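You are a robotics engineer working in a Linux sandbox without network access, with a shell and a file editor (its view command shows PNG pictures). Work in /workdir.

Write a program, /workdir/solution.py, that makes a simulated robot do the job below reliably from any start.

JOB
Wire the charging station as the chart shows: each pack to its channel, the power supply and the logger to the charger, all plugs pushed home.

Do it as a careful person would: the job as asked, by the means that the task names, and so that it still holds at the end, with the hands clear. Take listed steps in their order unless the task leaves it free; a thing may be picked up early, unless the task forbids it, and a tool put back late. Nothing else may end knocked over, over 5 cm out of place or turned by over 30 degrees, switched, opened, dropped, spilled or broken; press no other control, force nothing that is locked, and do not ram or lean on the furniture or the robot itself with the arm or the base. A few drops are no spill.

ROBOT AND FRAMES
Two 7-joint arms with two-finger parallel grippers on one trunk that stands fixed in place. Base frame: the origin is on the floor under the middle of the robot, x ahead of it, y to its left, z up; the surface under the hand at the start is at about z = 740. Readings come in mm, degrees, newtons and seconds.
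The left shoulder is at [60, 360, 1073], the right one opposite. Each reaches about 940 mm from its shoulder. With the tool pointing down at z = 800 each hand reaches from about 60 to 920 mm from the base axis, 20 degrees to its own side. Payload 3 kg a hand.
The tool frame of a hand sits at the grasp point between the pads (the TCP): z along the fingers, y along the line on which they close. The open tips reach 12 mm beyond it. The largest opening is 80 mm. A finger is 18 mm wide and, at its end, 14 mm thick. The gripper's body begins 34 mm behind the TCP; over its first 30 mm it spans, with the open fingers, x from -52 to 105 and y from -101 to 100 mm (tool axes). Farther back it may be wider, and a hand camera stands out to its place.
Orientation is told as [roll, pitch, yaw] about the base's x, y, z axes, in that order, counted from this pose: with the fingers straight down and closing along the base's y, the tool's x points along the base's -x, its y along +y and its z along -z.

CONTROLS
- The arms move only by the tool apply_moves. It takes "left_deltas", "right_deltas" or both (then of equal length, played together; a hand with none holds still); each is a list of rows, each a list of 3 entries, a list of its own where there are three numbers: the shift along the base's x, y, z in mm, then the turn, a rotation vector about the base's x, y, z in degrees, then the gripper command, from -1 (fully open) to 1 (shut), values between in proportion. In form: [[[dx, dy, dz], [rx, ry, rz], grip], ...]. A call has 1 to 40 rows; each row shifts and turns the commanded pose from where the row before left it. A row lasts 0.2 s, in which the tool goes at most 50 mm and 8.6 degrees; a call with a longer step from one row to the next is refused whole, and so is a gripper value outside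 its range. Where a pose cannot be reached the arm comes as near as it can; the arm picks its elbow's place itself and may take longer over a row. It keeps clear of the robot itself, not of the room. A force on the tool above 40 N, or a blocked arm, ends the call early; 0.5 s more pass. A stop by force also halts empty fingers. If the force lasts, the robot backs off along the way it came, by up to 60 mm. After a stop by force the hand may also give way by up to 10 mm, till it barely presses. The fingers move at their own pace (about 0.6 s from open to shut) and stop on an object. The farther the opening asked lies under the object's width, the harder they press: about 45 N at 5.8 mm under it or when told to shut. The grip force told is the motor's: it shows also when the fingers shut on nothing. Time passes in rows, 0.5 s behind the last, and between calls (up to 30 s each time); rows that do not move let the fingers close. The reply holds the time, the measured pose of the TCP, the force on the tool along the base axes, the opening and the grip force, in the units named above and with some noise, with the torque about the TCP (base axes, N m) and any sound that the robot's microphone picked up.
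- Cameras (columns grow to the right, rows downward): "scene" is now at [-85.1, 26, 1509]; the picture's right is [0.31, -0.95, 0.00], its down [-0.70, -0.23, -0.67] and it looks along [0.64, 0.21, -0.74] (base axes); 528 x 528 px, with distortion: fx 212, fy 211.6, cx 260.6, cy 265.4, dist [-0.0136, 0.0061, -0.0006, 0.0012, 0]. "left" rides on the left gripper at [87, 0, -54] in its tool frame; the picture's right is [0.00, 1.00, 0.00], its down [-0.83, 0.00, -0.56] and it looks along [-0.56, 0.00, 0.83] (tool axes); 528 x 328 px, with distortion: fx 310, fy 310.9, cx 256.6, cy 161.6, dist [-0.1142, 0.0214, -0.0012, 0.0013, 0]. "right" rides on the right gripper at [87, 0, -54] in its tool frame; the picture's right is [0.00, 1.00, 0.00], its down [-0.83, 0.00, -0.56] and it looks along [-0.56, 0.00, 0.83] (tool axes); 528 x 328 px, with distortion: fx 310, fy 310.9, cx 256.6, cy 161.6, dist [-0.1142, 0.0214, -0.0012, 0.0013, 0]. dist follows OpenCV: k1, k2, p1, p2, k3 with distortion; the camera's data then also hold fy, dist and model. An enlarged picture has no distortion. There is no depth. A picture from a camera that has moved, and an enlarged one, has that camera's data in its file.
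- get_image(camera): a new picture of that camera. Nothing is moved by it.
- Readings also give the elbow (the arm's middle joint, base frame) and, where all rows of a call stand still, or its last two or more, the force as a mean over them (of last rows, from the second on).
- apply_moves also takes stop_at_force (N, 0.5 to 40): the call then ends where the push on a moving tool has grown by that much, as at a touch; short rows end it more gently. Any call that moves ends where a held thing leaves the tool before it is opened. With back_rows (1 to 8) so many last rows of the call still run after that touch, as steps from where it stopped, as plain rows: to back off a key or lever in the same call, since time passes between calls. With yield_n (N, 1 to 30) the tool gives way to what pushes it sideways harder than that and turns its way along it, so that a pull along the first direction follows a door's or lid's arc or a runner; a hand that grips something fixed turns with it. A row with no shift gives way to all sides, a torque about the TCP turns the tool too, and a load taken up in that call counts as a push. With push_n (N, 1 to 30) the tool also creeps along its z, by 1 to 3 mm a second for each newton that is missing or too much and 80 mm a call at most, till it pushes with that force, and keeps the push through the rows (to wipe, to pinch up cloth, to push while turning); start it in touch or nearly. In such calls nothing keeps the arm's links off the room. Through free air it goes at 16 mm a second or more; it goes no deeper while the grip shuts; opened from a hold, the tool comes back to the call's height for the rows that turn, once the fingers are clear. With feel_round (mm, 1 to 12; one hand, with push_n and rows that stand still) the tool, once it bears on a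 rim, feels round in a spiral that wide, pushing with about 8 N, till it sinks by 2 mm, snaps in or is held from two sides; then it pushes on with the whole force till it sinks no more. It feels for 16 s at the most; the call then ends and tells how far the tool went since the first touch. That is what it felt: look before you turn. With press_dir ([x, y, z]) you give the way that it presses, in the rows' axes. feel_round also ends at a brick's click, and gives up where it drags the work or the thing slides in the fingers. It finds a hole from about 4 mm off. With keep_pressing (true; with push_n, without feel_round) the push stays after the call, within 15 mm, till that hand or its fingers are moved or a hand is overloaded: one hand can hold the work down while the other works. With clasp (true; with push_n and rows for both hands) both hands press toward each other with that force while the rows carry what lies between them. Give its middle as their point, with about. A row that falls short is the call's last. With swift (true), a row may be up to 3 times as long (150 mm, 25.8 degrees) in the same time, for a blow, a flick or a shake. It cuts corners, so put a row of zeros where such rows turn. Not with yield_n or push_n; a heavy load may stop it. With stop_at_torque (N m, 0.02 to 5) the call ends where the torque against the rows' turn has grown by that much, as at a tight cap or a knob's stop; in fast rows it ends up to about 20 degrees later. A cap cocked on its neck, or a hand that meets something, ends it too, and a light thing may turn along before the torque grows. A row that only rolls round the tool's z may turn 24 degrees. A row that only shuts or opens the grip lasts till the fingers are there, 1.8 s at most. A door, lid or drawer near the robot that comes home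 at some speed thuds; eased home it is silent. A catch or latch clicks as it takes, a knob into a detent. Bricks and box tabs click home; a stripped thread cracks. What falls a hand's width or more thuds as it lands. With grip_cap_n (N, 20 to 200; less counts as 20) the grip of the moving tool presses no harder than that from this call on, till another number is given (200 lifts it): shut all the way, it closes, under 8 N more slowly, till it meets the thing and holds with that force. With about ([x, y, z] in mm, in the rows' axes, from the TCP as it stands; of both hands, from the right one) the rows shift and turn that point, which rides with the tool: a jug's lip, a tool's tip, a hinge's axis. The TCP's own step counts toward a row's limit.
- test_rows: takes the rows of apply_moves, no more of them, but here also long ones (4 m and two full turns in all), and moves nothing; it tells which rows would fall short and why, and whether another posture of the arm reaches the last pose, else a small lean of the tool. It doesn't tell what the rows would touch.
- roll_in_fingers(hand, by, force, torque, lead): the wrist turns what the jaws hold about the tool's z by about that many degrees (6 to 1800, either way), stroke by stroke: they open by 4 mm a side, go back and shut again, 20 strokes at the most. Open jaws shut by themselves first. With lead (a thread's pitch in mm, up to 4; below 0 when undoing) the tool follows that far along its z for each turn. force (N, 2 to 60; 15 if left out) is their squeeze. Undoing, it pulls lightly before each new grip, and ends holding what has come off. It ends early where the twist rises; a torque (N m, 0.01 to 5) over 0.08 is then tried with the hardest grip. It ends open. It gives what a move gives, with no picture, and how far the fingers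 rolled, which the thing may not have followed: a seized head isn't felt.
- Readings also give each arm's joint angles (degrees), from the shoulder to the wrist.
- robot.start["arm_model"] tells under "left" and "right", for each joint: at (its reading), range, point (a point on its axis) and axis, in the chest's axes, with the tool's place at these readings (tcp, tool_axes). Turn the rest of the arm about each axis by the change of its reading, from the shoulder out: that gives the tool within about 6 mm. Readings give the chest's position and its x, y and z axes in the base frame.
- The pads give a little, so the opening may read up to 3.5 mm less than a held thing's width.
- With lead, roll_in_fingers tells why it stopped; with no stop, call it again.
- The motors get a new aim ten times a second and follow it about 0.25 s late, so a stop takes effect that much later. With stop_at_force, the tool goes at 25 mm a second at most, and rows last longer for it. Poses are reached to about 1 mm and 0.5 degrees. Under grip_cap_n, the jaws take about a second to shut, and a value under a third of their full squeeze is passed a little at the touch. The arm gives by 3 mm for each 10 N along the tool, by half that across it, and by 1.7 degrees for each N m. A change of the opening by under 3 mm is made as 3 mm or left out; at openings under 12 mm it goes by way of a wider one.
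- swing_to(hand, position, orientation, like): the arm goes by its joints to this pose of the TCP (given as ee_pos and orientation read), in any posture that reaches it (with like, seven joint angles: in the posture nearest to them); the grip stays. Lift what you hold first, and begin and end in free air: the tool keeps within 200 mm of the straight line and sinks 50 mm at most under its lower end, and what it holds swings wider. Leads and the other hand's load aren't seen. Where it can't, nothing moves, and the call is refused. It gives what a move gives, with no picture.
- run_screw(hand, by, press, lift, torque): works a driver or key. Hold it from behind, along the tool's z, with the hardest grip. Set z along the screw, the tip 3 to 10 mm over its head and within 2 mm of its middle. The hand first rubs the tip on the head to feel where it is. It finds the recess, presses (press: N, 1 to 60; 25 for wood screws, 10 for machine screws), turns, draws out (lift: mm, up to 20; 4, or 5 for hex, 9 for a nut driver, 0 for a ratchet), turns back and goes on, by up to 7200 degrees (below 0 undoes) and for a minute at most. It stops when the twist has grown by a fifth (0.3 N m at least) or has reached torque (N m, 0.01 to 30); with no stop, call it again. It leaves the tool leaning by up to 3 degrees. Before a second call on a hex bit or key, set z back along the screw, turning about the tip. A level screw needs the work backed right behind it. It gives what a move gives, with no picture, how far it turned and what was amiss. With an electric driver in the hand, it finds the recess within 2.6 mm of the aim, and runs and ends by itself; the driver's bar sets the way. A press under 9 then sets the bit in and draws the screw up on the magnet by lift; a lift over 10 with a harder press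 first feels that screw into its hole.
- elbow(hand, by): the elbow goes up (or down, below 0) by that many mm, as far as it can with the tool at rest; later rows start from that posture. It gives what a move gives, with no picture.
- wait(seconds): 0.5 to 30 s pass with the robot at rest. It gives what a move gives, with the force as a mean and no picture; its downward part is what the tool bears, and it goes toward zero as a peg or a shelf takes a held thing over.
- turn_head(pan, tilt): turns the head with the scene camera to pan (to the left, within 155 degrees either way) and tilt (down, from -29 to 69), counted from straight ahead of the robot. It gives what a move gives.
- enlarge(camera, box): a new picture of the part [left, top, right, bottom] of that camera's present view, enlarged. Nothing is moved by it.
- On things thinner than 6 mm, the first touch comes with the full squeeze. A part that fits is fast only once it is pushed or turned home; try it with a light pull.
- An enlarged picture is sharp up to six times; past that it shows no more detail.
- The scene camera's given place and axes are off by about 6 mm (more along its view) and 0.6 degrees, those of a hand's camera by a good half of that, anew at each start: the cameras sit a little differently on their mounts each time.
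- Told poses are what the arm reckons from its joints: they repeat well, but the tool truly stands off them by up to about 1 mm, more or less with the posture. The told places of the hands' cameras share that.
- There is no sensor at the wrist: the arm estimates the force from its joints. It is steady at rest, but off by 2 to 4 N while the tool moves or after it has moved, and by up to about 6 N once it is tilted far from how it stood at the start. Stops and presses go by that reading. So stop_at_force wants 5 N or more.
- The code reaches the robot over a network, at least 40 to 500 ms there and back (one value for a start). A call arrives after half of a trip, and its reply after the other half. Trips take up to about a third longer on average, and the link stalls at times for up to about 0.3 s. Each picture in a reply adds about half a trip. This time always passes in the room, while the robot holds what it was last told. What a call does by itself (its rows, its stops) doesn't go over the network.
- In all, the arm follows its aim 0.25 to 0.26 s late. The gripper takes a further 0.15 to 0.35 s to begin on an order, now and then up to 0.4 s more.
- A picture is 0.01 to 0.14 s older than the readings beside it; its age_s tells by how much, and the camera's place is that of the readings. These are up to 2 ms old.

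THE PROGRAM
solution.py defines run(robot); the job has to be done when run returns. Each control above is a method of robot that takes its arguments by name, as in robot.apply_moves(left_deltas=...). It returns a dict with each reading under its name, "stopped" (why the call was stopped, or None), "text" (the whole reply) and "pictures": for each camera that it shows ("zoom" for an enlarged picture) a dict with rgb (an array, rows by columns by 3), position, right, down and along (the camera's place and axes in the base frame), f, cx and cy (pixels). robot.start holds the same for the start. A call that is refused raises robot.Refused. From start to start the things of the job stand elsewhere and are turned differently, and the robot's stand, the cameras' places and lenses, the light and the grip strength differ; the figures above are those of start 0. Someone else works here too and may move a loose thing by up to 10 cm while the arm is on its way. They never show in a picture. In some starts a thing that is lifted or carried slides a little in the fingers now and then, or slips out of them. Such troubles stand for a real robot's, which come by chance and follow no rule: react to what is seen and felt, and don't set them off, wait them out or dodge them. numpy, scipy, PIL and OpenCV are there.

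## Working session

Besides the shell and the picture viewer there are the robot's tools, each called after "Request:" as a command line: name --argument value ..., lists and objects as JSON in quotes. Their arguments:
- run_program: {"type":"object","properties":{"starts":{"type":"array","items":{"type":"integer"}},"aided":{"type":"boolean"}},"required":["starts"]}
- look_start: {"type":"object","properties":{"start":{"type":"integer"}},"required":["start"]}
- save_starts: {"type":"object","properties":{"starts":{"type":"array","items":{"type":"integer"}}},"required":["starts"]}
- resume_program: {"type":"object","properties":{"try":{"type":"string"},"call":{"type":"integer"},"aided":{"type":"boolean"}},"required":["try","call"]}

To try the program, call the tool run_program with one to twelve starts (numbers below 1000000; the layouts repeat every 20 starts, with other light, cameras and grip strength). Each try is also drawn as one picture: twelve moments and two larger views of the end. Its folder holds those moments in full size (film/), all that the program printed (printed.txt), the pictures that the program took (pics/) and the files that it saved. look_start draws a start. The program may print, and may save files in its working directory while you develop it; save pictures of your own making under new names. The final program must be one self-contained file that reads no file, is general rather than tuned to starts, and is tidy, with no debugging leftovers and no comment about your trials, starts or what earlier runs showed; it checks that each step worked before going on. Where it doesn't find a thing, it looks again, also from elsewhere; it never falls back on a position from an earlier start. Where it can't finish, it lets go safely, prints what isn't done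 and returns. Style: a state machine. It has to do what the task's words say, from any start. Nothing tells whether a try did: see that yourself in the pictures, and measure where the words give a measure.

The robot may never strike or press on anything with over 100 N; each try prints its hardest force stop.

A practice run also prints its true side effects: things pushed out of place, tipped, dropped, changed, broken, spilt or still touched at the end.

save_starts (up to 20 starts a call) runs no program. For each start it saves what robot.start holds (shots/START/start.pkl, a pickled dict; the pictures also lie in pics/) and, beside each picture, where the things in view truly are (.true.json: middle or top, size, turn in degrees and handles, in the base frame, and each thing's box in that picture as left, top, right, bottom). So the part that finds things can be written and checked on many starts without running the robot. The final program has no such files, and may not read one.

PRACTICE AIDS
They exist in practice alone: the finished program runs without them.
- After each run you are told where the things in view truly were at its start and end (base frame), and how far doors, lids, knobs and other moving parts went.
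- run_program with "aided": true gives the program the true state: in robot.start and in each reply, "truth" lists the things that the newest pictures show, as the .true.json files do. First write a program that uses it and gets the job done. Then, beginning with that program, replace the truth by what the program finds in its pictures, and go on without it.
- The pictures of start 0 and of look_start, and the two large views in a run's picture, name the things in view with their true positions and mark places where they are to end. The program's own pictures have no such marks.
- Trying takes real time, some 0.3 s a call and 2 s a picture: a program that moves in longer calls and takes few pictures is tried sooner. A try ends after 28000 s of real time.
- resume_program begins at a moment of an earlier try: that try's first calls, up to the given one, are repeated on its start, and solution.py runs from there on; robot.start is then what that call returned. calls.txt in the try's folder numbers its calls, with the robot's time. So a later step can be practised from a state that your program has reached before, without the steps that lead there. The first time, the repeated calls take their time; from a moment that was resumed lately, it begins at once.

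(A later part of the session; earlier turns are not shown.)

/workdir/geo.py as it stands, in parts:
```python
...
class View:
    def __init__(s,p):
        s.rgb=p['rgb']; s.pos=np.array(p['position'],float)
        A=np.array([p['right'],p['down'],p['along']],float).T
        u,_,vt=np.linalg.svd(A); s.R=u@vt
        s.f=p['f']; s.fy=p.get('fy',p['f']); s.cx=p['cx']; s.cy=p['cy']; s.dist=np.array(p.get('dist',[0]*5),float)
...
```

View /workdir/tmp/a.png

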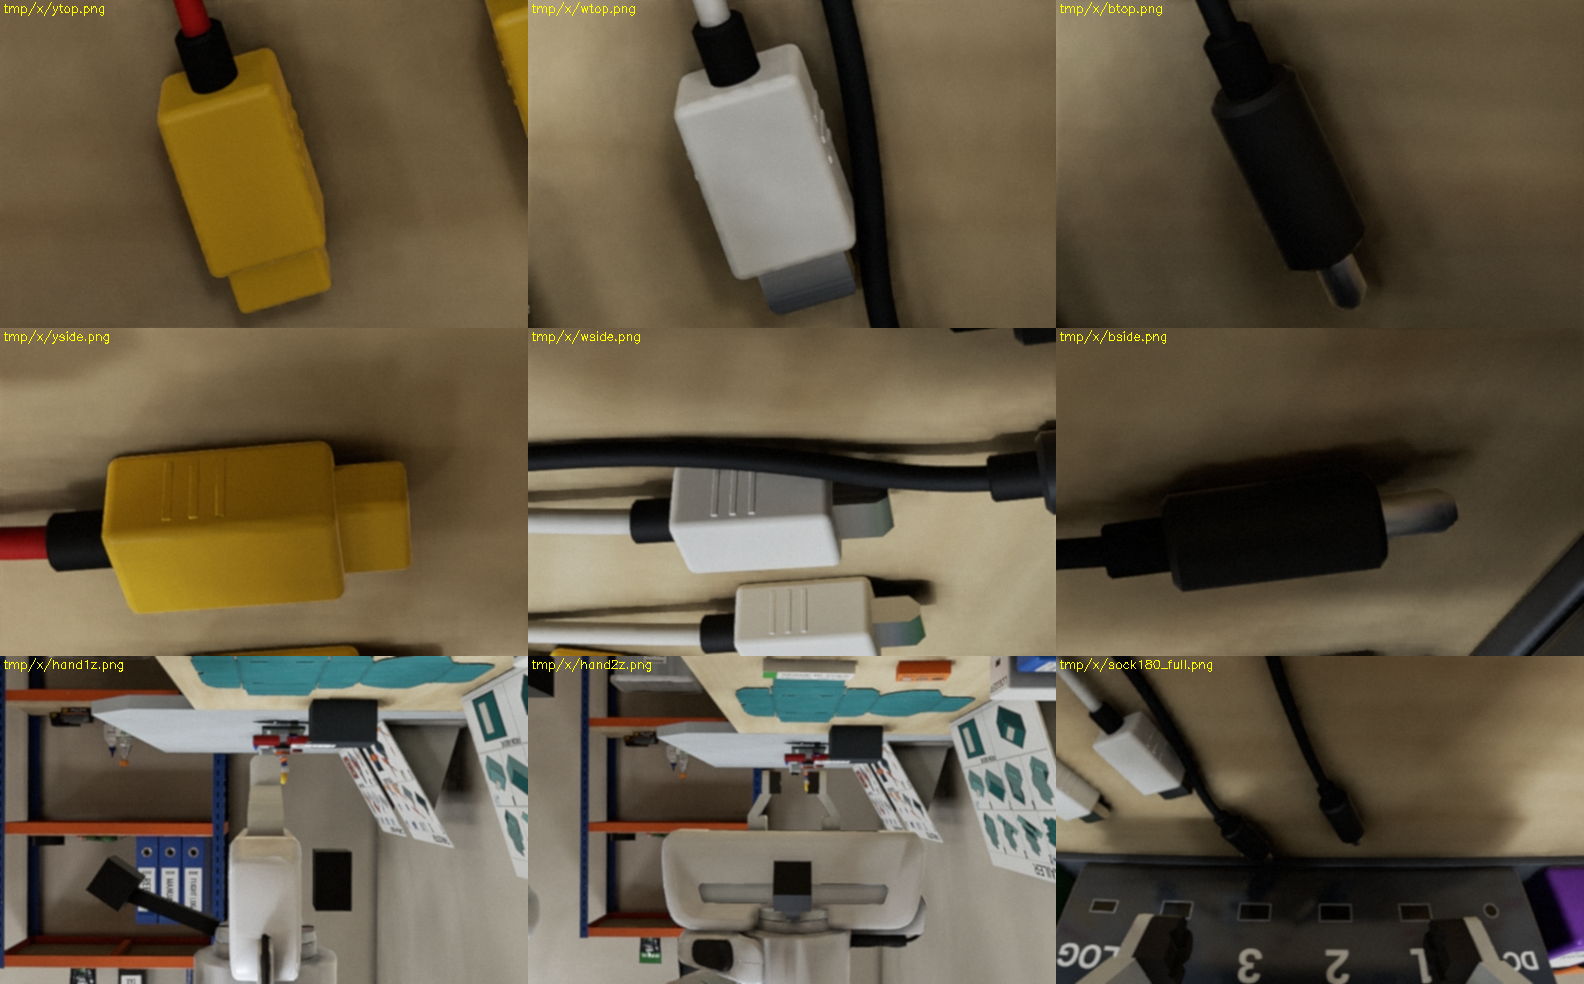

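View /workdir/tmp/b.png

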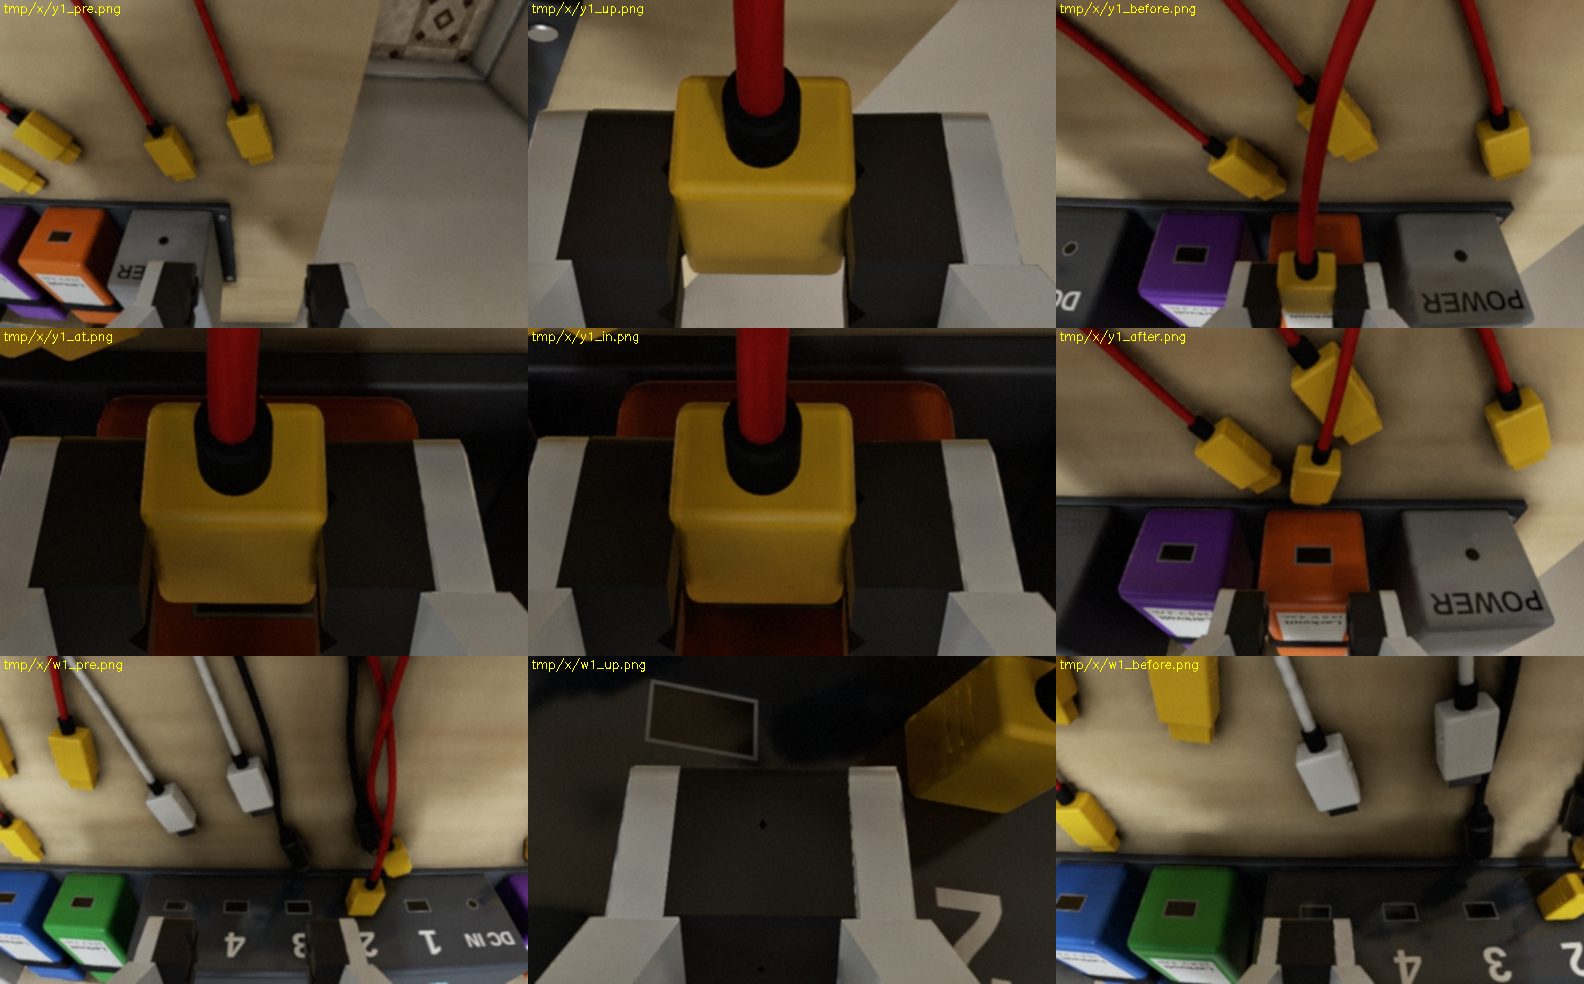

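```bash
mkdir -p /workdir/src && cd /workdir && cat > src/a_geometry.py <<'E'
"""Wire the charging station as its chart shows.

All planning is done in the station's frame: the origin lies on the table under
the middle of the row of sockets, x runs into the sockets, y to the left, z up.
Lengths are in mm, angles in degrees.
"""
import copy
import itertools

import cv2
import numpy as np
from scipy import ndimage
from scipy.optimize import least_squares, linear_sum_assignment
from scipy.spatial.transform import Rotation

# --------------------------------------------------------------------------
# Shapes of the equipment
# --------------------------------------------------------------------------
TABLE_Z = 740.0
SOCKET_Z = 32.0
SOCKET_Y = np.array([295, 225, 165, 100, 60, 20, -20, -60, -100, -165, -225, -295.0])
SOCKET_KIND = ['black', 'yellow', 'yellow', 'black', 'yellow', 'yellow',
               'yellow', 'yellow', 'white', 'yellow', 'yellow', 'white']
SUPPLY, DC_IN, LOG, LOGGER = 0, 3, 8, 11
PACKS = (1, 2, 9, 10)
CHANNELS = (4, 5, 6, 7)
PACK_HUES = {'orange': 22, 'green': 125, 'blue': 215, 'purple': 272}
HOLE = {'yellow': (15.0, 7.9), 'white': (13.4, 5.7), 'black': (6.6, 6.6)}
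# Blocks of the station: front x, middle y, half width, top z.
STATION_BLOCKS = ([(-6, 0, 331, 8), (0, 0, 124, 76)]
                  + [(0, SOCKET_Y[k], 22, 55) for k in PACKS]
                  + [(0, SOCKET_Y[k], 27, 64) for k in (SUPPLY, LOGGER)])
CHART_MIDDLE = np.array([180.0, 0.0, 171.0])


# --------------------------------------------------------------------------
# Geometry
# --------------------------------------------------------------------------
def turn(yaw=0.0, pitch=0.0, roll=0.0):
    """Rotation by roll about x, then pitch about y, then yaw about z."""
    a, b, c = np.radians([yaw, pitch, roll])
    ca, sa, cb, sb, cc, sc = np.cos(a), np.sin(a), np.cos(b), np.sin(b), np.cos(c), np.sin(c)
    return np.array([[ca * cb, ca * sb * sc - sa * cc, ca * sb * cc + sa * sc],
                     [sa * cb, sa * sb * sc + ca * cc, sa * sb * cc - ca * sc],
                     [-sb, cb * sc, cb * cc]])


def wrap(angle):
    return (angle + 180) % 360 - 180


def norm(v):
    return np.linalg.norm(v, axis=-1)


def grid(*axes):
    return np.array(list(itertools.product(*axes)), float)


def ramp(x, zero, one):
    return np.clip((x - zero) / (one - zero), 0, 1)


class Pose:
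    """Place and axes of one frame in another."""

    def __init__(self, pos, axes):
        self.pos, self.axes = np.array(pos, float), axes

    def __call__(self, points):
        return np.asarray(points, float) @ self.axes.T + self.pos

    def __matmul__(self, other):
        return Pose(self(other.pos), self.axes @ other.axes)

    def inverse(self):
        return Pose(-self.pos @ self.axes, self.axes.T)

    def shifted(self, shift):
        return Pose(self.pos + shift, self.axes)

    @property
    def yaw(self):
        return np.degrees(np.arctan2(self.axes[1, 0], self.axes[0, 0]))

    @property
    def pitch(self):
        return -np.degrees(np.arcsin(np.clip(self.axes[2, 0], -1, 1)))


def small_pose(x):
    return Pose(x[:3], Rotation.from_rotvec(np.radians(x[3:6])).as_matrix())


def level_pose(x):
    return Pose(x[:3], turn(x[3]))


def socket_place(k):
    return np.array([0.0, SOCKET_Y[k], SOCKET_Z])


def sample(image, uv):
    """Values of an image at pixel places; 0 outside it."""
    uv = np.asarray(uv)
    return ndimage.map_coordinates(image, [uv[..., 1], uv[..., 0]], order=1, cval=0.0)


class View:
    """A picture with the pose and lens of its camera."""

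    def __init__(self, picture):
        self.rgb = picture['rgb']
        u, _, vt = np.linalg.svd(np.array([picture[k] for k in ('right', 'down', 'along')], float).T)
        self.camera = Pose(picture['position'], u @ vt)
        self.f = np.array([picture['f'], picture.get('fy', picture['f'])], float)
        self.centre = np.array([picture['cx'], picture['cy']], float)
        self.dist = picture.get('dist', [0.0] * 5)

    def seen_from(self, frame, mount=None):
        """The same view told in another frame, with a correction of the camera's mount."""
        view = copy.copy(self)
        view.camera = frame.inverse() @ (self.camera @ mount if mount else self.camera)
        return view

    def project(self, points):
        c = (np.asarray(points, float) - self.camera.pos) @ self.camera.axes
        depth = np.maximum(c[..., 2], 1e-3)
        x, y = np.clip(c[..., 0] / depth, -3, 3), np.clip(c[..., 1] / depth, -3, 3)
        k1, k2, p1, p2, k3 = self.dist
        r = x * x + y * y
        gain = 1 + r * (k1 + r * (k2 + r * k3))
        return self.centre + self.f * np.stack([x * gain + 2 * p1 * x * y + p2 * (r + 2 * x * x),
                                                y * gain + p1 * (r + 2 * y * y) + 2 * p2 * x * y], -1)

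    def margin(self, points):
        """Pixels from the picture's border, below 0 outside it."""
        uv = self.project(points)
        return np.minimum(uv, np.array(self.rgb.shape[1::-1]) - 1 - uv).min(-1)

    def colours(self, points):
        uv = self.project(points).astype(np.float32)
        return cv2.remap(self.rgb, uv[..., 0], uv[..., 1], cv2.INTER_CUBIC).astype(np.float32)

    def box(self, points):
        uv = self.project(points)
        size = self.rgb.shape[1::-1]
        return [int(x) for x in (*np.clip(uv.min(0), 0, size), *np.clip(uv.max(0) + 1, 0, size))]


def plane_points(origin, across, down, across_range, down_range, step):
    a, b = np.meshgrid(np.arange(*across_range, step), np.arange(*down_range, step))
    return np.asarray(origin, float) + a[..., None] * np.array(across) + b[..., None] * np.array(down)


def sub_pixel(profile, i):
    a, b, c = profile[i - 1:i + 2]
    return i + 0.5 * (a - c) / min(a - 2 * b + c, -1e-9)


E
cat > src/b_station.py <<'E'
# --------------------------------------------------------------------------
# Seeing the station and its chart
# --------------------------------------------------------------------------
def pack_colours(rgb):
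    """How much each pixel has of each pack colour."""
    hsv = cv2.cvtColor((np.asarray(rgb, np.float32) + 4) / 259, cv2.COLOR_RGB2HSV)
    strong = ramp(hsv[..., 1], 0.3, 0.55)
    return [strong * ramp(abs(wrap(hsv[..., 0] - hue)), *((19, 11) if name == 'orange' else (36, 22)))
            for name, hue in PACK_HUES.items()]


def pack_scores(view, places):
    """Match of each pack's front with each colour, for station places (x, y, yaw)."""
    face = grid([0], [-16, 0, 16], [-14, 13])
    spots = np.vstack([face, grid([0], [-15, 15], [0]), grid([0], [-4, 0, 4], [0]), grid([-8], [-14, 0, 14], [-31])])
    weights = np.r_[[1 / 8] * 8, [-0.4 / 3] * 6]
    local = spots + np.array([socket_place(k) for k in PACKS])[:, None]
    cos, sin = (f(np.radians(places[:, 2]))[:, None, None] for f in (np.cos, np.sin))
    uv = view.project(np.stack([places[:, 0, None, None] + cos * local[..., 0] - sin * local[..., 1],
                                places[:, 1, None, None] + sin * local[..., 0] + cos * local[..., 1],
                                TABLE_Z + local[..., 2] + 0 * cos], -1))
    return np.stack([sample(colour, uv) @ weights for colour in pack_colours(view.rgb)], -1)


def search_station(view, places, steps):
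    """Best of the given station places, refined; with the score of each pack and colour."""
    for step in (*steps, None):
        scores = np.concatenate([pack_scores(view, part) for part in np.array_split(places, len(places) // 8000 + 1)])
        total = np.max([scores[:, range(4), order].sum(1) for order in itertools.permutations(range(4))], 0)
        best = total.argmax()
        if step is None:
            x, y, yaw = places[best]
            return level_pose([x, y, TABLE_Z, yaw]), scores[best]
        places = places[best] + grid(*[np.arange(-4, 5)] * 3) * step


def find_socket(view, k, reach):
    """Pixel place of a socket's middle, sought within reach of where it should be."""
    width, height = HOLE[SOCKET_KIND[k]]
    place = socket_place(k)
    blur = max(0.35, 0.9 * norm(place - view.camera.pos) / view.f[0])
    step = blur / 2.5
    half = np.array([width, height]) / 2 + 0.3 + 3 * blur
    n = (half / step).astype(int)
    a, b = np.meshgrid(*(np.arange(-m, m + 1) * step for m in n))
    outside = np.hypot(a, b) - width / 2 if width == height else np.maximum(abs(a) - width / 2, abs(b) - height / 2)
    rim, hole = (np.exp(-((outside - at) / blur) ** 2) for at in (blur - 0.05, -blur - 0.35))
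    points = plane_points(place, [0, 1, 0], [0, 0, 1], *((-h - reach, h + reach) for h in half), step)
    if view.margin(points[::len(points) - 1, ::points.shape[1] - 1]).min() < 0:
        return None
    match = cv2.matchTemplate(np.log(view.colours(points).max(2) + 8) + np.log(view.colours(points).min(2) + 8),
                              (rim / rim.sum() - hole / hole.sum()).astype(np.float32), cv2.TM_CCORR)
    j, i = np.unravel_index(match.argmax(), match.shape)
    if match[j, i] < 0.7 or not (0 < i < match.shape[1] - 1 and 0 < j < match.shape[0] - 1):
        return None
    return view.project(points[n[1], n[0]] + step * np.array([0, sub_pixel(match[j], i), sub_pixel(match[:, i], j)]))


def fit_station(views, frame, spread, pads=(), reaches=(8, 3)):
    """Fit the station's frame and the camera's mount to the sockets (and finger pads) in view.

    spread: how far the mount may be off (mm, degrees). pads: (view, tool pose, point, pixel).
    Returns the frame, the mount and the sightings (view, socket, pixel) that agree with them.
    """
    def misses(x, sightings):
        station, mount = level_pose(x[6:]), small_pose(x)
        marks = [(view.seen_from(station, mount), socket_place(k), uv) for view, k, uv in sightings]
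        marks += [(view.seen_from(tool, mount), point, uv) for view, tool, point, uv in pads]
        return np.array([(view.project(point) - uv) * norm(point - view.camera.pos) / view.f
                         for view, point, uv in marks]).reshape(-1, 2)

    def residuals(x, sightings):
        return np.r_[misses(x, sightings).ravel() / noise, x[:3] / spread[0], x[3:6] / spread[1], (x[8] - TABLE_Z) / 3]

    noise = 0.07 * spread[0]
    x = np.r_[np.zeros(6), frame.pos, frame.yaw]
    for reach in reaches:
        sightings = [(view, k, find_socket(view.seen_from(level_pose(x[6:]), small_pose(x)), k, reach))
                     for view in views for k in range(len(SOCKET_Y))]
        sightings = [s for s in sightings if s[2] is not None]
        x = least_squares(residuals, x, loss='soft_l1', args=(sightings,)).x
        x = least_squares(residuals, x, loss='cauchy', args=(sightings,)).x
    agree = [s for s, miss in zip(sightings, norm(misses(x, sightings))) if miss < 5 * noise]
    return level_pose(x[6:]), small_pose(x), agree


def read_chart(view):
    """Pack colours in the order of the channels that their drawn wires run to, or None."""
    points = plane_points(CHART_MIDDLE, [0, -1, 0], [0, 0, -1], (-170, 170), (-85, 62), 0.5)
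    legs = {}
    for name, colour in zip(PACK_HUES, pack_colours(view.colours(points))):
        mask = (colour > 0.25).astype(np.uint8)
        box = cv2.morphologyEx(mask, cv2.MORPH_OPEN, np.ones((9, 9), np.uint8))
        wire = cv2.morphologyEx(mask & ~cv2.dilate(box, np.ones((9, 9), np.uint8)), cv2.MORPH_OPEN, np.ones((9, 1), np.uint8))
        if box.sum() < 300 or wire.sum() < 30:
            return None
        columns = np.nonzero(wire)[1]
        far = columns[abs(columns - np.median(np.nonzero(box)[1])) > 40]
        if len(far) < 15:
            return None
        legs[name] = np.median(far)
    gaps = np.diff(sorted(legs.values()))
    return sorted(legs, key=legs.get) if gaps.min() > 0.5 * gaps.max() else None


E
cat > dev.py <<'E'
import glob,pickle,numpy as np,cv2,time
np.set_printoptions(precision=2,suppress=True,linewidth=170)
def load():
    import types,sys
    m=types.ModuleType('S'); src=''.join(open(f).read() for f in sorted(glob.glob('/workdir/src/*.py')))
    open('/workdir/tmp/S.py','w').write(src); exec(compile(src,'/workdir/tmp/S.py','exec'),m.__dict__); sys.modules['S']=m; return m
def coll(s):
    d=glob.glob(f'/workdir/runs/00[78]_start{s}')[0]
    return {e[0]:e[1] for e in pickle.load(open(d+'/log.pkl','rb'))}
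def pic(r): return list(r['pictures'].values())[0]
def save(name,im): cv2.imwrite('/workdir/tmp/'+name,np.clip(im,0,255).astype(np.uint8)[:,:,::-1])
E
cat > t1.py <<'E'
from dev import *
S=load()
out={}
for s in range(20,40):
    L=coll(s); t=time.time()
    v=S.View(pic(L['full']))
    fr,sc=S.search_station(v,S.grid(np.arange(450,1000,14),np.arange(-400,600,14),np.arange(-12,13,4)),[(3,3,0.8)])
    t1=time.time()-t
    views=[S.View(pic(L[n])) for n in('t0','t1')]
    f2,mount,ag=S.fit_station(views,fr,(6,0.6))
    ch=S.read_chart(S.View(pic(L['chart'])).seen_from(f2,mount))
    print(s,fr.pos,round(fr.yaw,1),sc.max(1),sc.argmax(1),'|',f2.pos,round(f2.yaw,1),mount.pos,len(ag),sorted(set(k for _,k,_ in ag)),ch,round(t1,1),round(time.time()-t,1))
    out[s]=(f2.pos,f2.axes,mount.pos,mount.axes)
pickle.dump(out,open('tmp/frames.pkl','wb'))
E
python3 t1.py
```

```text
20 [758. 169. 740.] -0.8 [0.59 0.59 0.56 0.6 ] [0 3 1 2] | [748.61 165.51 740.25] -0.9 [-0.    0.66  0.78] 14 [0, 1, 2, 3, 4, 5, 6, 7, 8, 9, 10, 11] ['purple', 'orange', 'blue', 'green'] 0.3 0.5
21 [803. 171. 740.] 1.6 [0.59 0.53 0.4  0.59] [0 3 1 2] | [796.62 178.8  740.03] 0.3 [-0.    0.08  0.07] 15 [0, 1, 2, 3, 4, 5, 6, 7, 8, 9, 10, 11] ['purple', 'orange', 'blue', 'green'] 0.3 0.4
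22 [699. 124. 740.] 0.8 [0.57 0.53 0.47 0.59] [0 3 1 2] | [701.03 126.1  739.74] 0.5 [ 0.   -0.73 -0.76] 15 [0, 1, 2, 3, 4, 5, 6, 7, 8, 9, 10, 11] ['purple', 'orange', 'blue', 'green'] 0.2 0.5
23 [758. 126. 740.] 0.0 [0.55 0.58 0.5  0.6 ] [0 3 1 2] | [759.07 125.24 739.75] 0.0 [ 0.   -0.67 -0.74] 15 [0, 1, 2, 3, 4, 5, 6, 7, 8, 9, 10, 11] ['purple', 'orange', 'blue', 'green'] 0.2 0.4
24 [708. 129. 740.] 0.8 [0.81 0.6  0.57 0.6 ] [0 3 1 2] | [691.17 127.43 740.54] 0.1 [0.   1.42 1.73] 14 [0, 1, 2, 3, 4, 5, 6, 7, 8, 9, 10, 11] None 0.2 0.5
25 [593. 121. 740.] 0.0 [0.59 0.55 0.56 0.6 ] [0 3 1 2] | [578.39 124.99 740.72] 0.0 [-0.    1.35  2.99] 15 [0, 1, 2, 3, 4, 5, 6, 7, 8, 9, 10, 11] ['purple', 'orange', 'blue', 'green'] 0.2 0.5
26 [646. 124. 740.] -0.8 [0.8  0.6  0.54 0.6 ] [0 3 1 2] | [646.65 118.25 739.78] -0.6 [-0.   -0.61 -0.64] 15 [0, 1, 2, 3, 4, 5, 6, 7, 8, 9, 10, 11] None 0.3 0.5
27 [696. 138. 740.] 0.0 [0.52 0.53 0.48 0.6 ] [0 3 1 2] | [685.9  127.64 740.28] -0.0 [0.   0.89 0.71] 14 [0, 1, 2, 3, 4, 5, 6, 7, 8, 9, 10, 11] ['orange', 'purple', 'blue', 'green'] 0.2 0.5
28 [607. 132. 740.] -0.8 [0.6  0.6  0.56 0.6 ] [0 3 1 2] | [605.1  122.21 739.94] -0.4 [-0.   -0.14 -0.2 ] 14 [0, 1, 2, 3, 4, 5, 6, 7, 8, 9, 10, 11] ['purple', 'orange', 'blue', 'green'] 0.2 0.5
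29 [702. 129. 740.] 0.8 [0.57 0.57 0.53 0.6 ] [0 3 1 2] | [693.42 129.12 740.19] 0.3 [0.   0.54 0.53] 14 [0, 1, 2, 3, 4, 5, 6, 7, 8, 9, 10, 11] ['purple', 'orange', 'blue', 'green'] 0.3 0.5
30 [702. 129. 740.] 0.0 [0.79 0.58 0.52 0.6 ] [0 3 1 2] | [694.82 126.82 740.25] -0.1 [-0.    0.61  0.78] 14 [0, 1, 2, 3, 4, 5, 6, 7, 8, 9, 10, 11] None 0.3 0.5
31 [752. 126. 740.] 0.8 [0.6  0.59 0.56 0.6 ] [0 3 1 2] | [749.17 128.   739.98] 0.1 [-0.   -0.05 -0.07] 14 [0, 1, 2, 3, 4, 5, 6, 7, 8, 9, 10, 11] ['purple', 'orange', 'blue', 'green'] 0.2 0.4
32 [769. 174. 740.] -1.6 [0.73 0.53 0.65 0.61] [0 3 1 2] | [750.08 163.35 740.32] -0.5 [0.   0.99 0.86] 14 [0, 1, 2, 3, 4, 5, 6, 7, 8, 9, 10, 11] None 0.2 0.5
33 [635. 121. 740.] 1.6 [0.69 0.48 0.44 0.59] [0 3 1 2] | [657.59 131.18 739.61] 0.1 [ 0.   -0.94 -1.31] 14 [0, 1, 2, 3, 4, 5, 6, 7, 8, 9, 10, 11] None 0.3 0.5
34 [663. 230. 740.] -0.8 [0.56 0.58 0.55 0.6 ] [0 3 1 2] | [655.42 219.75 740.14] -0.7 [-0.    0.39  0.38] 14 [0, 1, 2, 3, 4, 5, 6, 7, 8, 9, 10, 11] ['purple', 'orange', 'blue', 'green'] 0.3 0.5
35 [595. 235. 740.] 0.0 [0.77 0.58 0.57 0.6 ] [0 3 1 2] | [592.09 231.89 740.11] 0.1 [-0.    0.26  0.37] 15 [0, 1, 2, 3, 4, 5, 6, 7, 8, 9, 10, 11] ['purple', 'orange', 'blue', 'green'] 0.3 0.5
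36 [758. 132. 740.] 0.8 [0.59 0.58 0.55 0.6 ] [0 3 1 2] | [752.17 129.51 739.96] 0.3 [ 0.   -0.1  -0.12] 14 [0, 1, 2, 3, 4, 5, 6, 7, 8, 9, 10, 11] None 0.3 0.5
37 [758. 182. 740.] 0.0 [0.62 0.59 0.47 0.6 ] [0 3 1 2] | [751.07 178.04 740.13] 0.1 [-0.    0.31  0.39] 14 [0, 1, 2, 3, 4, 5, 6, 7, 8, 9, 10, 11] ['purple', 'orange', 'blue', 'green'] 0.3 0.5
38 [702. 107. 740.] 1.6 [0.61 0.59 0.56 0.6 ] [0 3 1 2] | [695.6  129.24 740.01] 0.5 [0.   0.03 0.04] 14 [0, 1, 2, 3, 4, 5, 6, 7, 8, 9, 10, 11] None 0.3 0.5
39 [694. 121. 740.] 0.0 [0.59 0.57 0.53 0.6 ] [0 3 1 2] | [710.86 128.08 739.63] -0.3 [-0.   -0.97 -1.13] 14 [0, 1, 2, 3, 4, 5, 6, 7, 8, 9, 10, 11] None 0.3 0.6
```

```bash
cd /workdir && cat > t2.py <<'E'
from dev import *
S=load()
F=pickle.load(open('tmp/frames.pkl','rb'))
ims=[]
for s in (20,24,26,27,30,32,33,36):
    L=coll(s); f=F[s]; v=S.View(pic(L['chart'])).seen_from(S.Pose(f[0],f[1]),S.Pose(f[2],f[3]))
    p=S.plane_points(S.CHART_MIDDLE,[0,-1,0],[0,0,-1],(-200,200),(-100,100),1)
    c=v.colours(p); m=S.pack_colours(c)
    o=sum(x[...,None]*np.array(k) for x,k in zip(m,[(255,128,0),(0,255,0),(0,0,255),(200,0,255)]))
    ims.append(np.hstack([c,o]))
save('a.png',np.vstack([np.hstack(ims[i:i+2]) for i in range(0,8,2)]))
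E
python3 t2.py
```

```text
(no output)
```

View /workdir/tmp/a.png

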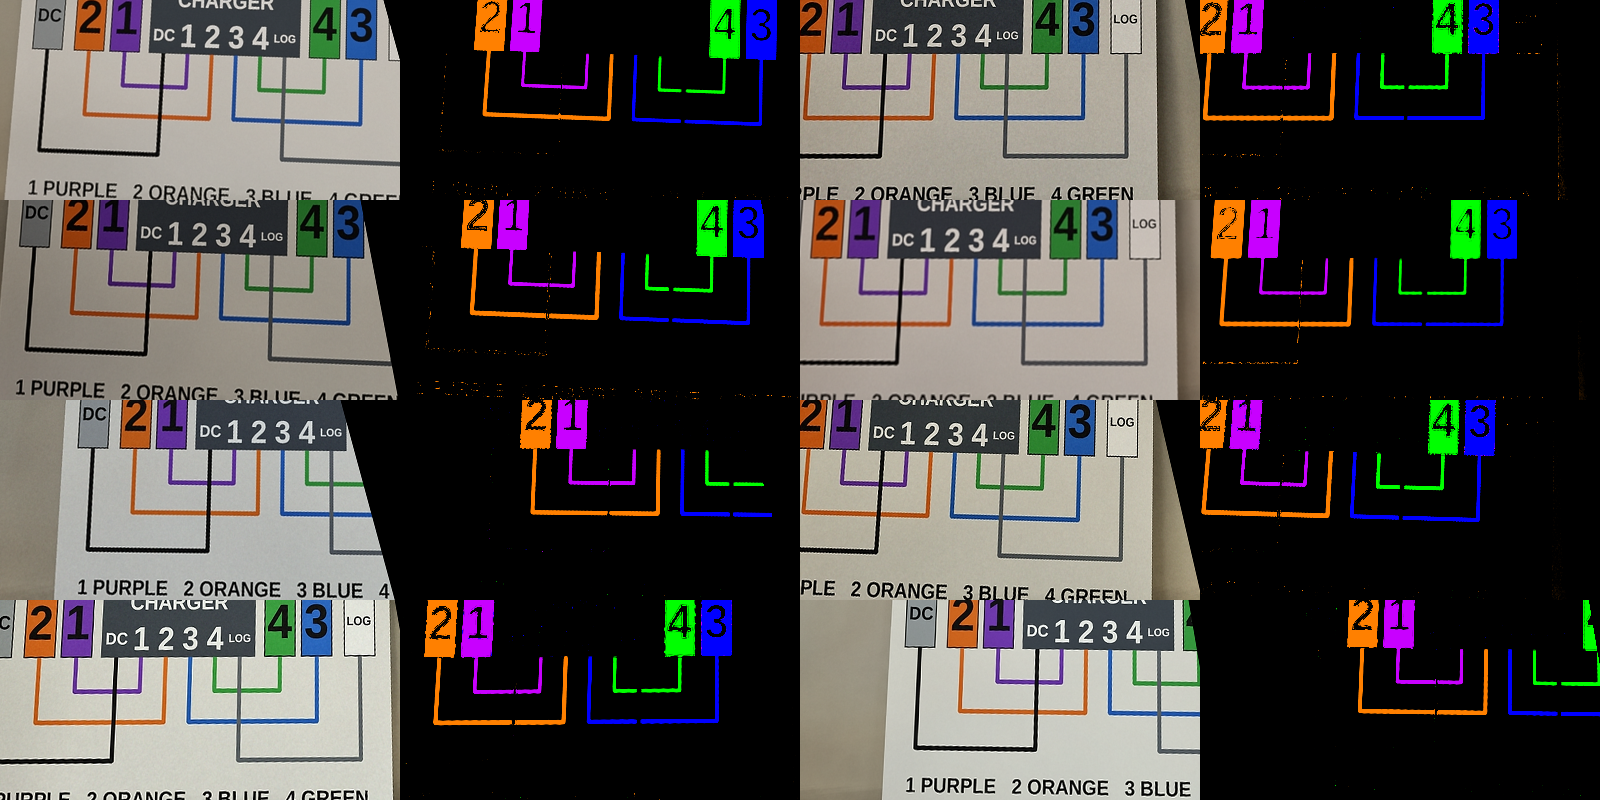

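```bash
cd /workdir && python3 - <<'E'
import re
s=open('src/b_station.py').read()
i=s.index('def read_chart')
s=s[:i]+'''def read_chart(view):
    """Pack colours in the order of the channels that their drawn wires run to, or None."""
    (x, left, low), (_, right, high) = CHART_CORNERS
    rgb = view.colours(plane_points([x, left, high], [0, -1, 0], [0, 0, -1], (0, left - right), (0, high - low), 1.0))
    rgb = np.maximum(rgb, 0)
    paper = np.median(rgb[rgb.min(2) > np.percentile(rgb.min(2), 75)], 0)
    rgb = np.minimum(rgb / paper, 1.3) * 190
    legs = {}
    for name, colour in zip(PACK_HUES, pack_colours(rgb)):
        mask = ((colour > 0.2) & (rgb.max(2) - rgb.min(2) > 35)).astype(np.uint8)
        parts, count = ndimage.label(cv2.dilate(mask, np.ones((7, 11), np.uint8)))
        if count == 0:
            return None
        drawing = (parts == 1 + np.argmax(ndimage.sum(mask, parts, range(1, count + 1)))) & (mask > 0)
        heights = drawing.sum(0)
        columns = np.nonzero(heights > 14)[0]
        if len(columns) < 10:
            return None
        far = columns[abs(columns - np.median(columns)) > 35]
        if len(far) == 0 or np.ptp(far) > 14:
            return None
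        legs[name] = np.median(far)
    gaps = np.diff(sorted(legs.values()))
    return sorted(legs, key=legs.get) if gaps.min() > 0.6 * gaps.max() else None


'''
open('src/b_station.py','w').write(s)
s=open('src/a_geometry.py').read()
s=s.replace("CHART_MIDDLE = np.array([180.0, 0.0, 171.0])","CHART_CORNERS = ((180, 330, 100), (180, -330, 330))")
open('src/a_geometry.py','w').write(s)
s=open('t1.py').read()
s=s.replace("S.View(pic(L['chart']))","S.View(pic(L['all']))")
open('t1.py','w').write(s)
E
python3 t1.py | cut -d'|' -f2 | cut -c80-
cat > t3.py <<'E'
from dev import *
S=load()
F=pickle.load(open('tmp/frames.pkl','rb'))
ims=[]
for s in range(20,40):
    L=coll(s); f=F[s]; vs=[S.View(pic(L[n])).seen_from(S.Pose(f[0],f[1]),S.Pose(f[2],f[3])) for n in('t0','t1')]
    p=S.plane_points([60,460,2],[0,-1,0],[-1,0,0],(0,920),(0,480),1)
    m=np.array([v.margin(p) for v in vs]); c=np.where((m[0]>m[1])[...,None],vs[0].colours(p),vs[1].colours(p))
    c=np.ascontiguousarray(c); cv2.putText(c,str(s),(5,25),0,0.9,(255,255,0),2)
    ims.append(cv2.resize(c,None,fx=0.56,fy=0.56,interpolation=cv2.INTER_AREA))
    w=np.median(c[100:380,130:790].reshape(-1,3),0); lw=np.log(w+6)
    lg=np.median(vs[1].colours(S.plane_points([10,-295,64],[0,1,0],[1,0,0],(-15,15),(0,40),2)).reshape(-1,3),0); ll=np.log(lg+6)
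    print(s,w,lg,-np.diff(lw),-np.diff(ll))
save('a.png',np.vstack([np.hstack(ims[i:i+3]) for i in range(0,12,3)]))
ims.append(ims[0]*0)
save('b.png',np.vstack([np.hstack(ims[i:i+3]) for i in range(12,21,3)]))
E
python3 t3.py
```

```text
 9, 10, 11] ['purple', 'orange', 'blue', 'green'] 0.3 0.6
9, 10, 11] ['purple', 'orange', 'blue', 'green'] 0.3 0.6
9, 10, 11] ['purple', 'orange', 'blue', 'green'] 0.3 0.6
9, 10, 11] ['purple', 'orange', 'blue', 'green'] 0.3 0.5
10, 11] ['purple', 'orange', 'blue', 'green'] 0.3 0.6
9, 10, 11] ['purple', 'orange', 'blue', 'green'] 0.3 0.6
 9, 10, 11] ['purple', 'orange', 'blue', 'green'] 0.3 0.6
 10, 11] None 0.3 0.5
 9, 10, 11] ['purple', 'orange', 'blue', 'green'] 0.3 0.6
10, 11] ['purple', 'orange', 'blue', 'green'] 0.3 0.5
 9, 10, 11] ['purple', 'orange', 'blue', 'green'] 0.2 0.5
9, 10, 11] ['purple', 'orange', 'blue', 'green'] 0.2 0.5
 10, 11] ['purple', 'orange', 'blue', 'green'] 0.2 0.5
9, 10, 11] ['purple', 'orange', 'blue', 'green'] 0.2 0.6
 9, 10, 11] None 0.3 0.6
9, 10, 11] ['purple', 'orange', 'blue', 'green'] 0.3 0.6
9, 10, 11] ['purple', 'orange', 'blue', 'green'] 0.3 0.6
9, 10, 11] ['purple', 'orange', 'blue', 'green'] 0.3 0.6
10, 11] ['purple', 'orange', 'blue', 'green'] 0.3 0.6
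 9, 10, 11] ['purple', 'orange', 'blue', 'green'] 0.3 0.6
20 [185. 167. 129.] [201. 198. 192.] [0.1  0.25] [0.01 0.03]
21 [202. 184. 145.] [219. 219. 215.] [0.09 0.23] [-0.    0.02]
22 [193. 174. 132.] [211. 208. 200.] [0.1  0.27] [0.01 0.04]
23 [172. 151. 113.] [190. 187. 183.] [0.13 0.28] [0.02 0.02]
24 [174. 152. 111.] [191. 187. 177.] [0.13 0.3 ] [0.02 0.05]
25 [204. 189. 146.] [212. 212. 200.] [0.07 0.25] [-0.    0.06]
26 [143. 123.  88.] [165. 160. 151.] [0.14 0.32] [0.03 0.06]
27 [174. 151. 114.] [193. 185. 178.] [0.14 0.27] [0.04 0.04]
28 [151. 142. 109.] [161. 171. 171.] [0.06 0.25] [-0.06 -0.  ]
29 [163. 148. 112.] [180.5 181.  175. ] [0.09 0.27] [-0.    0.03]
30 [181. 170. 137.] [198. 202. 201.] [0.06 0.21] [-0.02  0.  ]
31 [161. 150. 109.] [178. 186. 177.] [0.07 0.3 ] [-0.04  0.05]
32 [189. 170. 123.] [209. 206. 193.] [0.1  0.31] [0.01 0.06]
33 [198. 184. 140.] [216. 219. 211.] [0.07 0.26] [-0.01  0.04]
34 [216. 193. 146.] [249. 249. 245.] [0.11 0.27] [-0.    0.02]
35 [156. 142. 105.] [180. 181. 174.] [0.09 0.29] [-0.01  0.04]
36 [196. 182. 141.] [215. 218. 211.] [0.07 0.25] [-0.01  0.03]
37 [171. 159. 125.] [191. 194. 192.] [0.07 0.23] [-0.02  0.01]
38 [138. 119.  87.] [154. 148. 141.] [0.14 0.3 ] [0.04 0.05]
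39 [205. 179. 131.] [231. 225. 214.] [0.13 0.3 ] [0.03 0.05]
```

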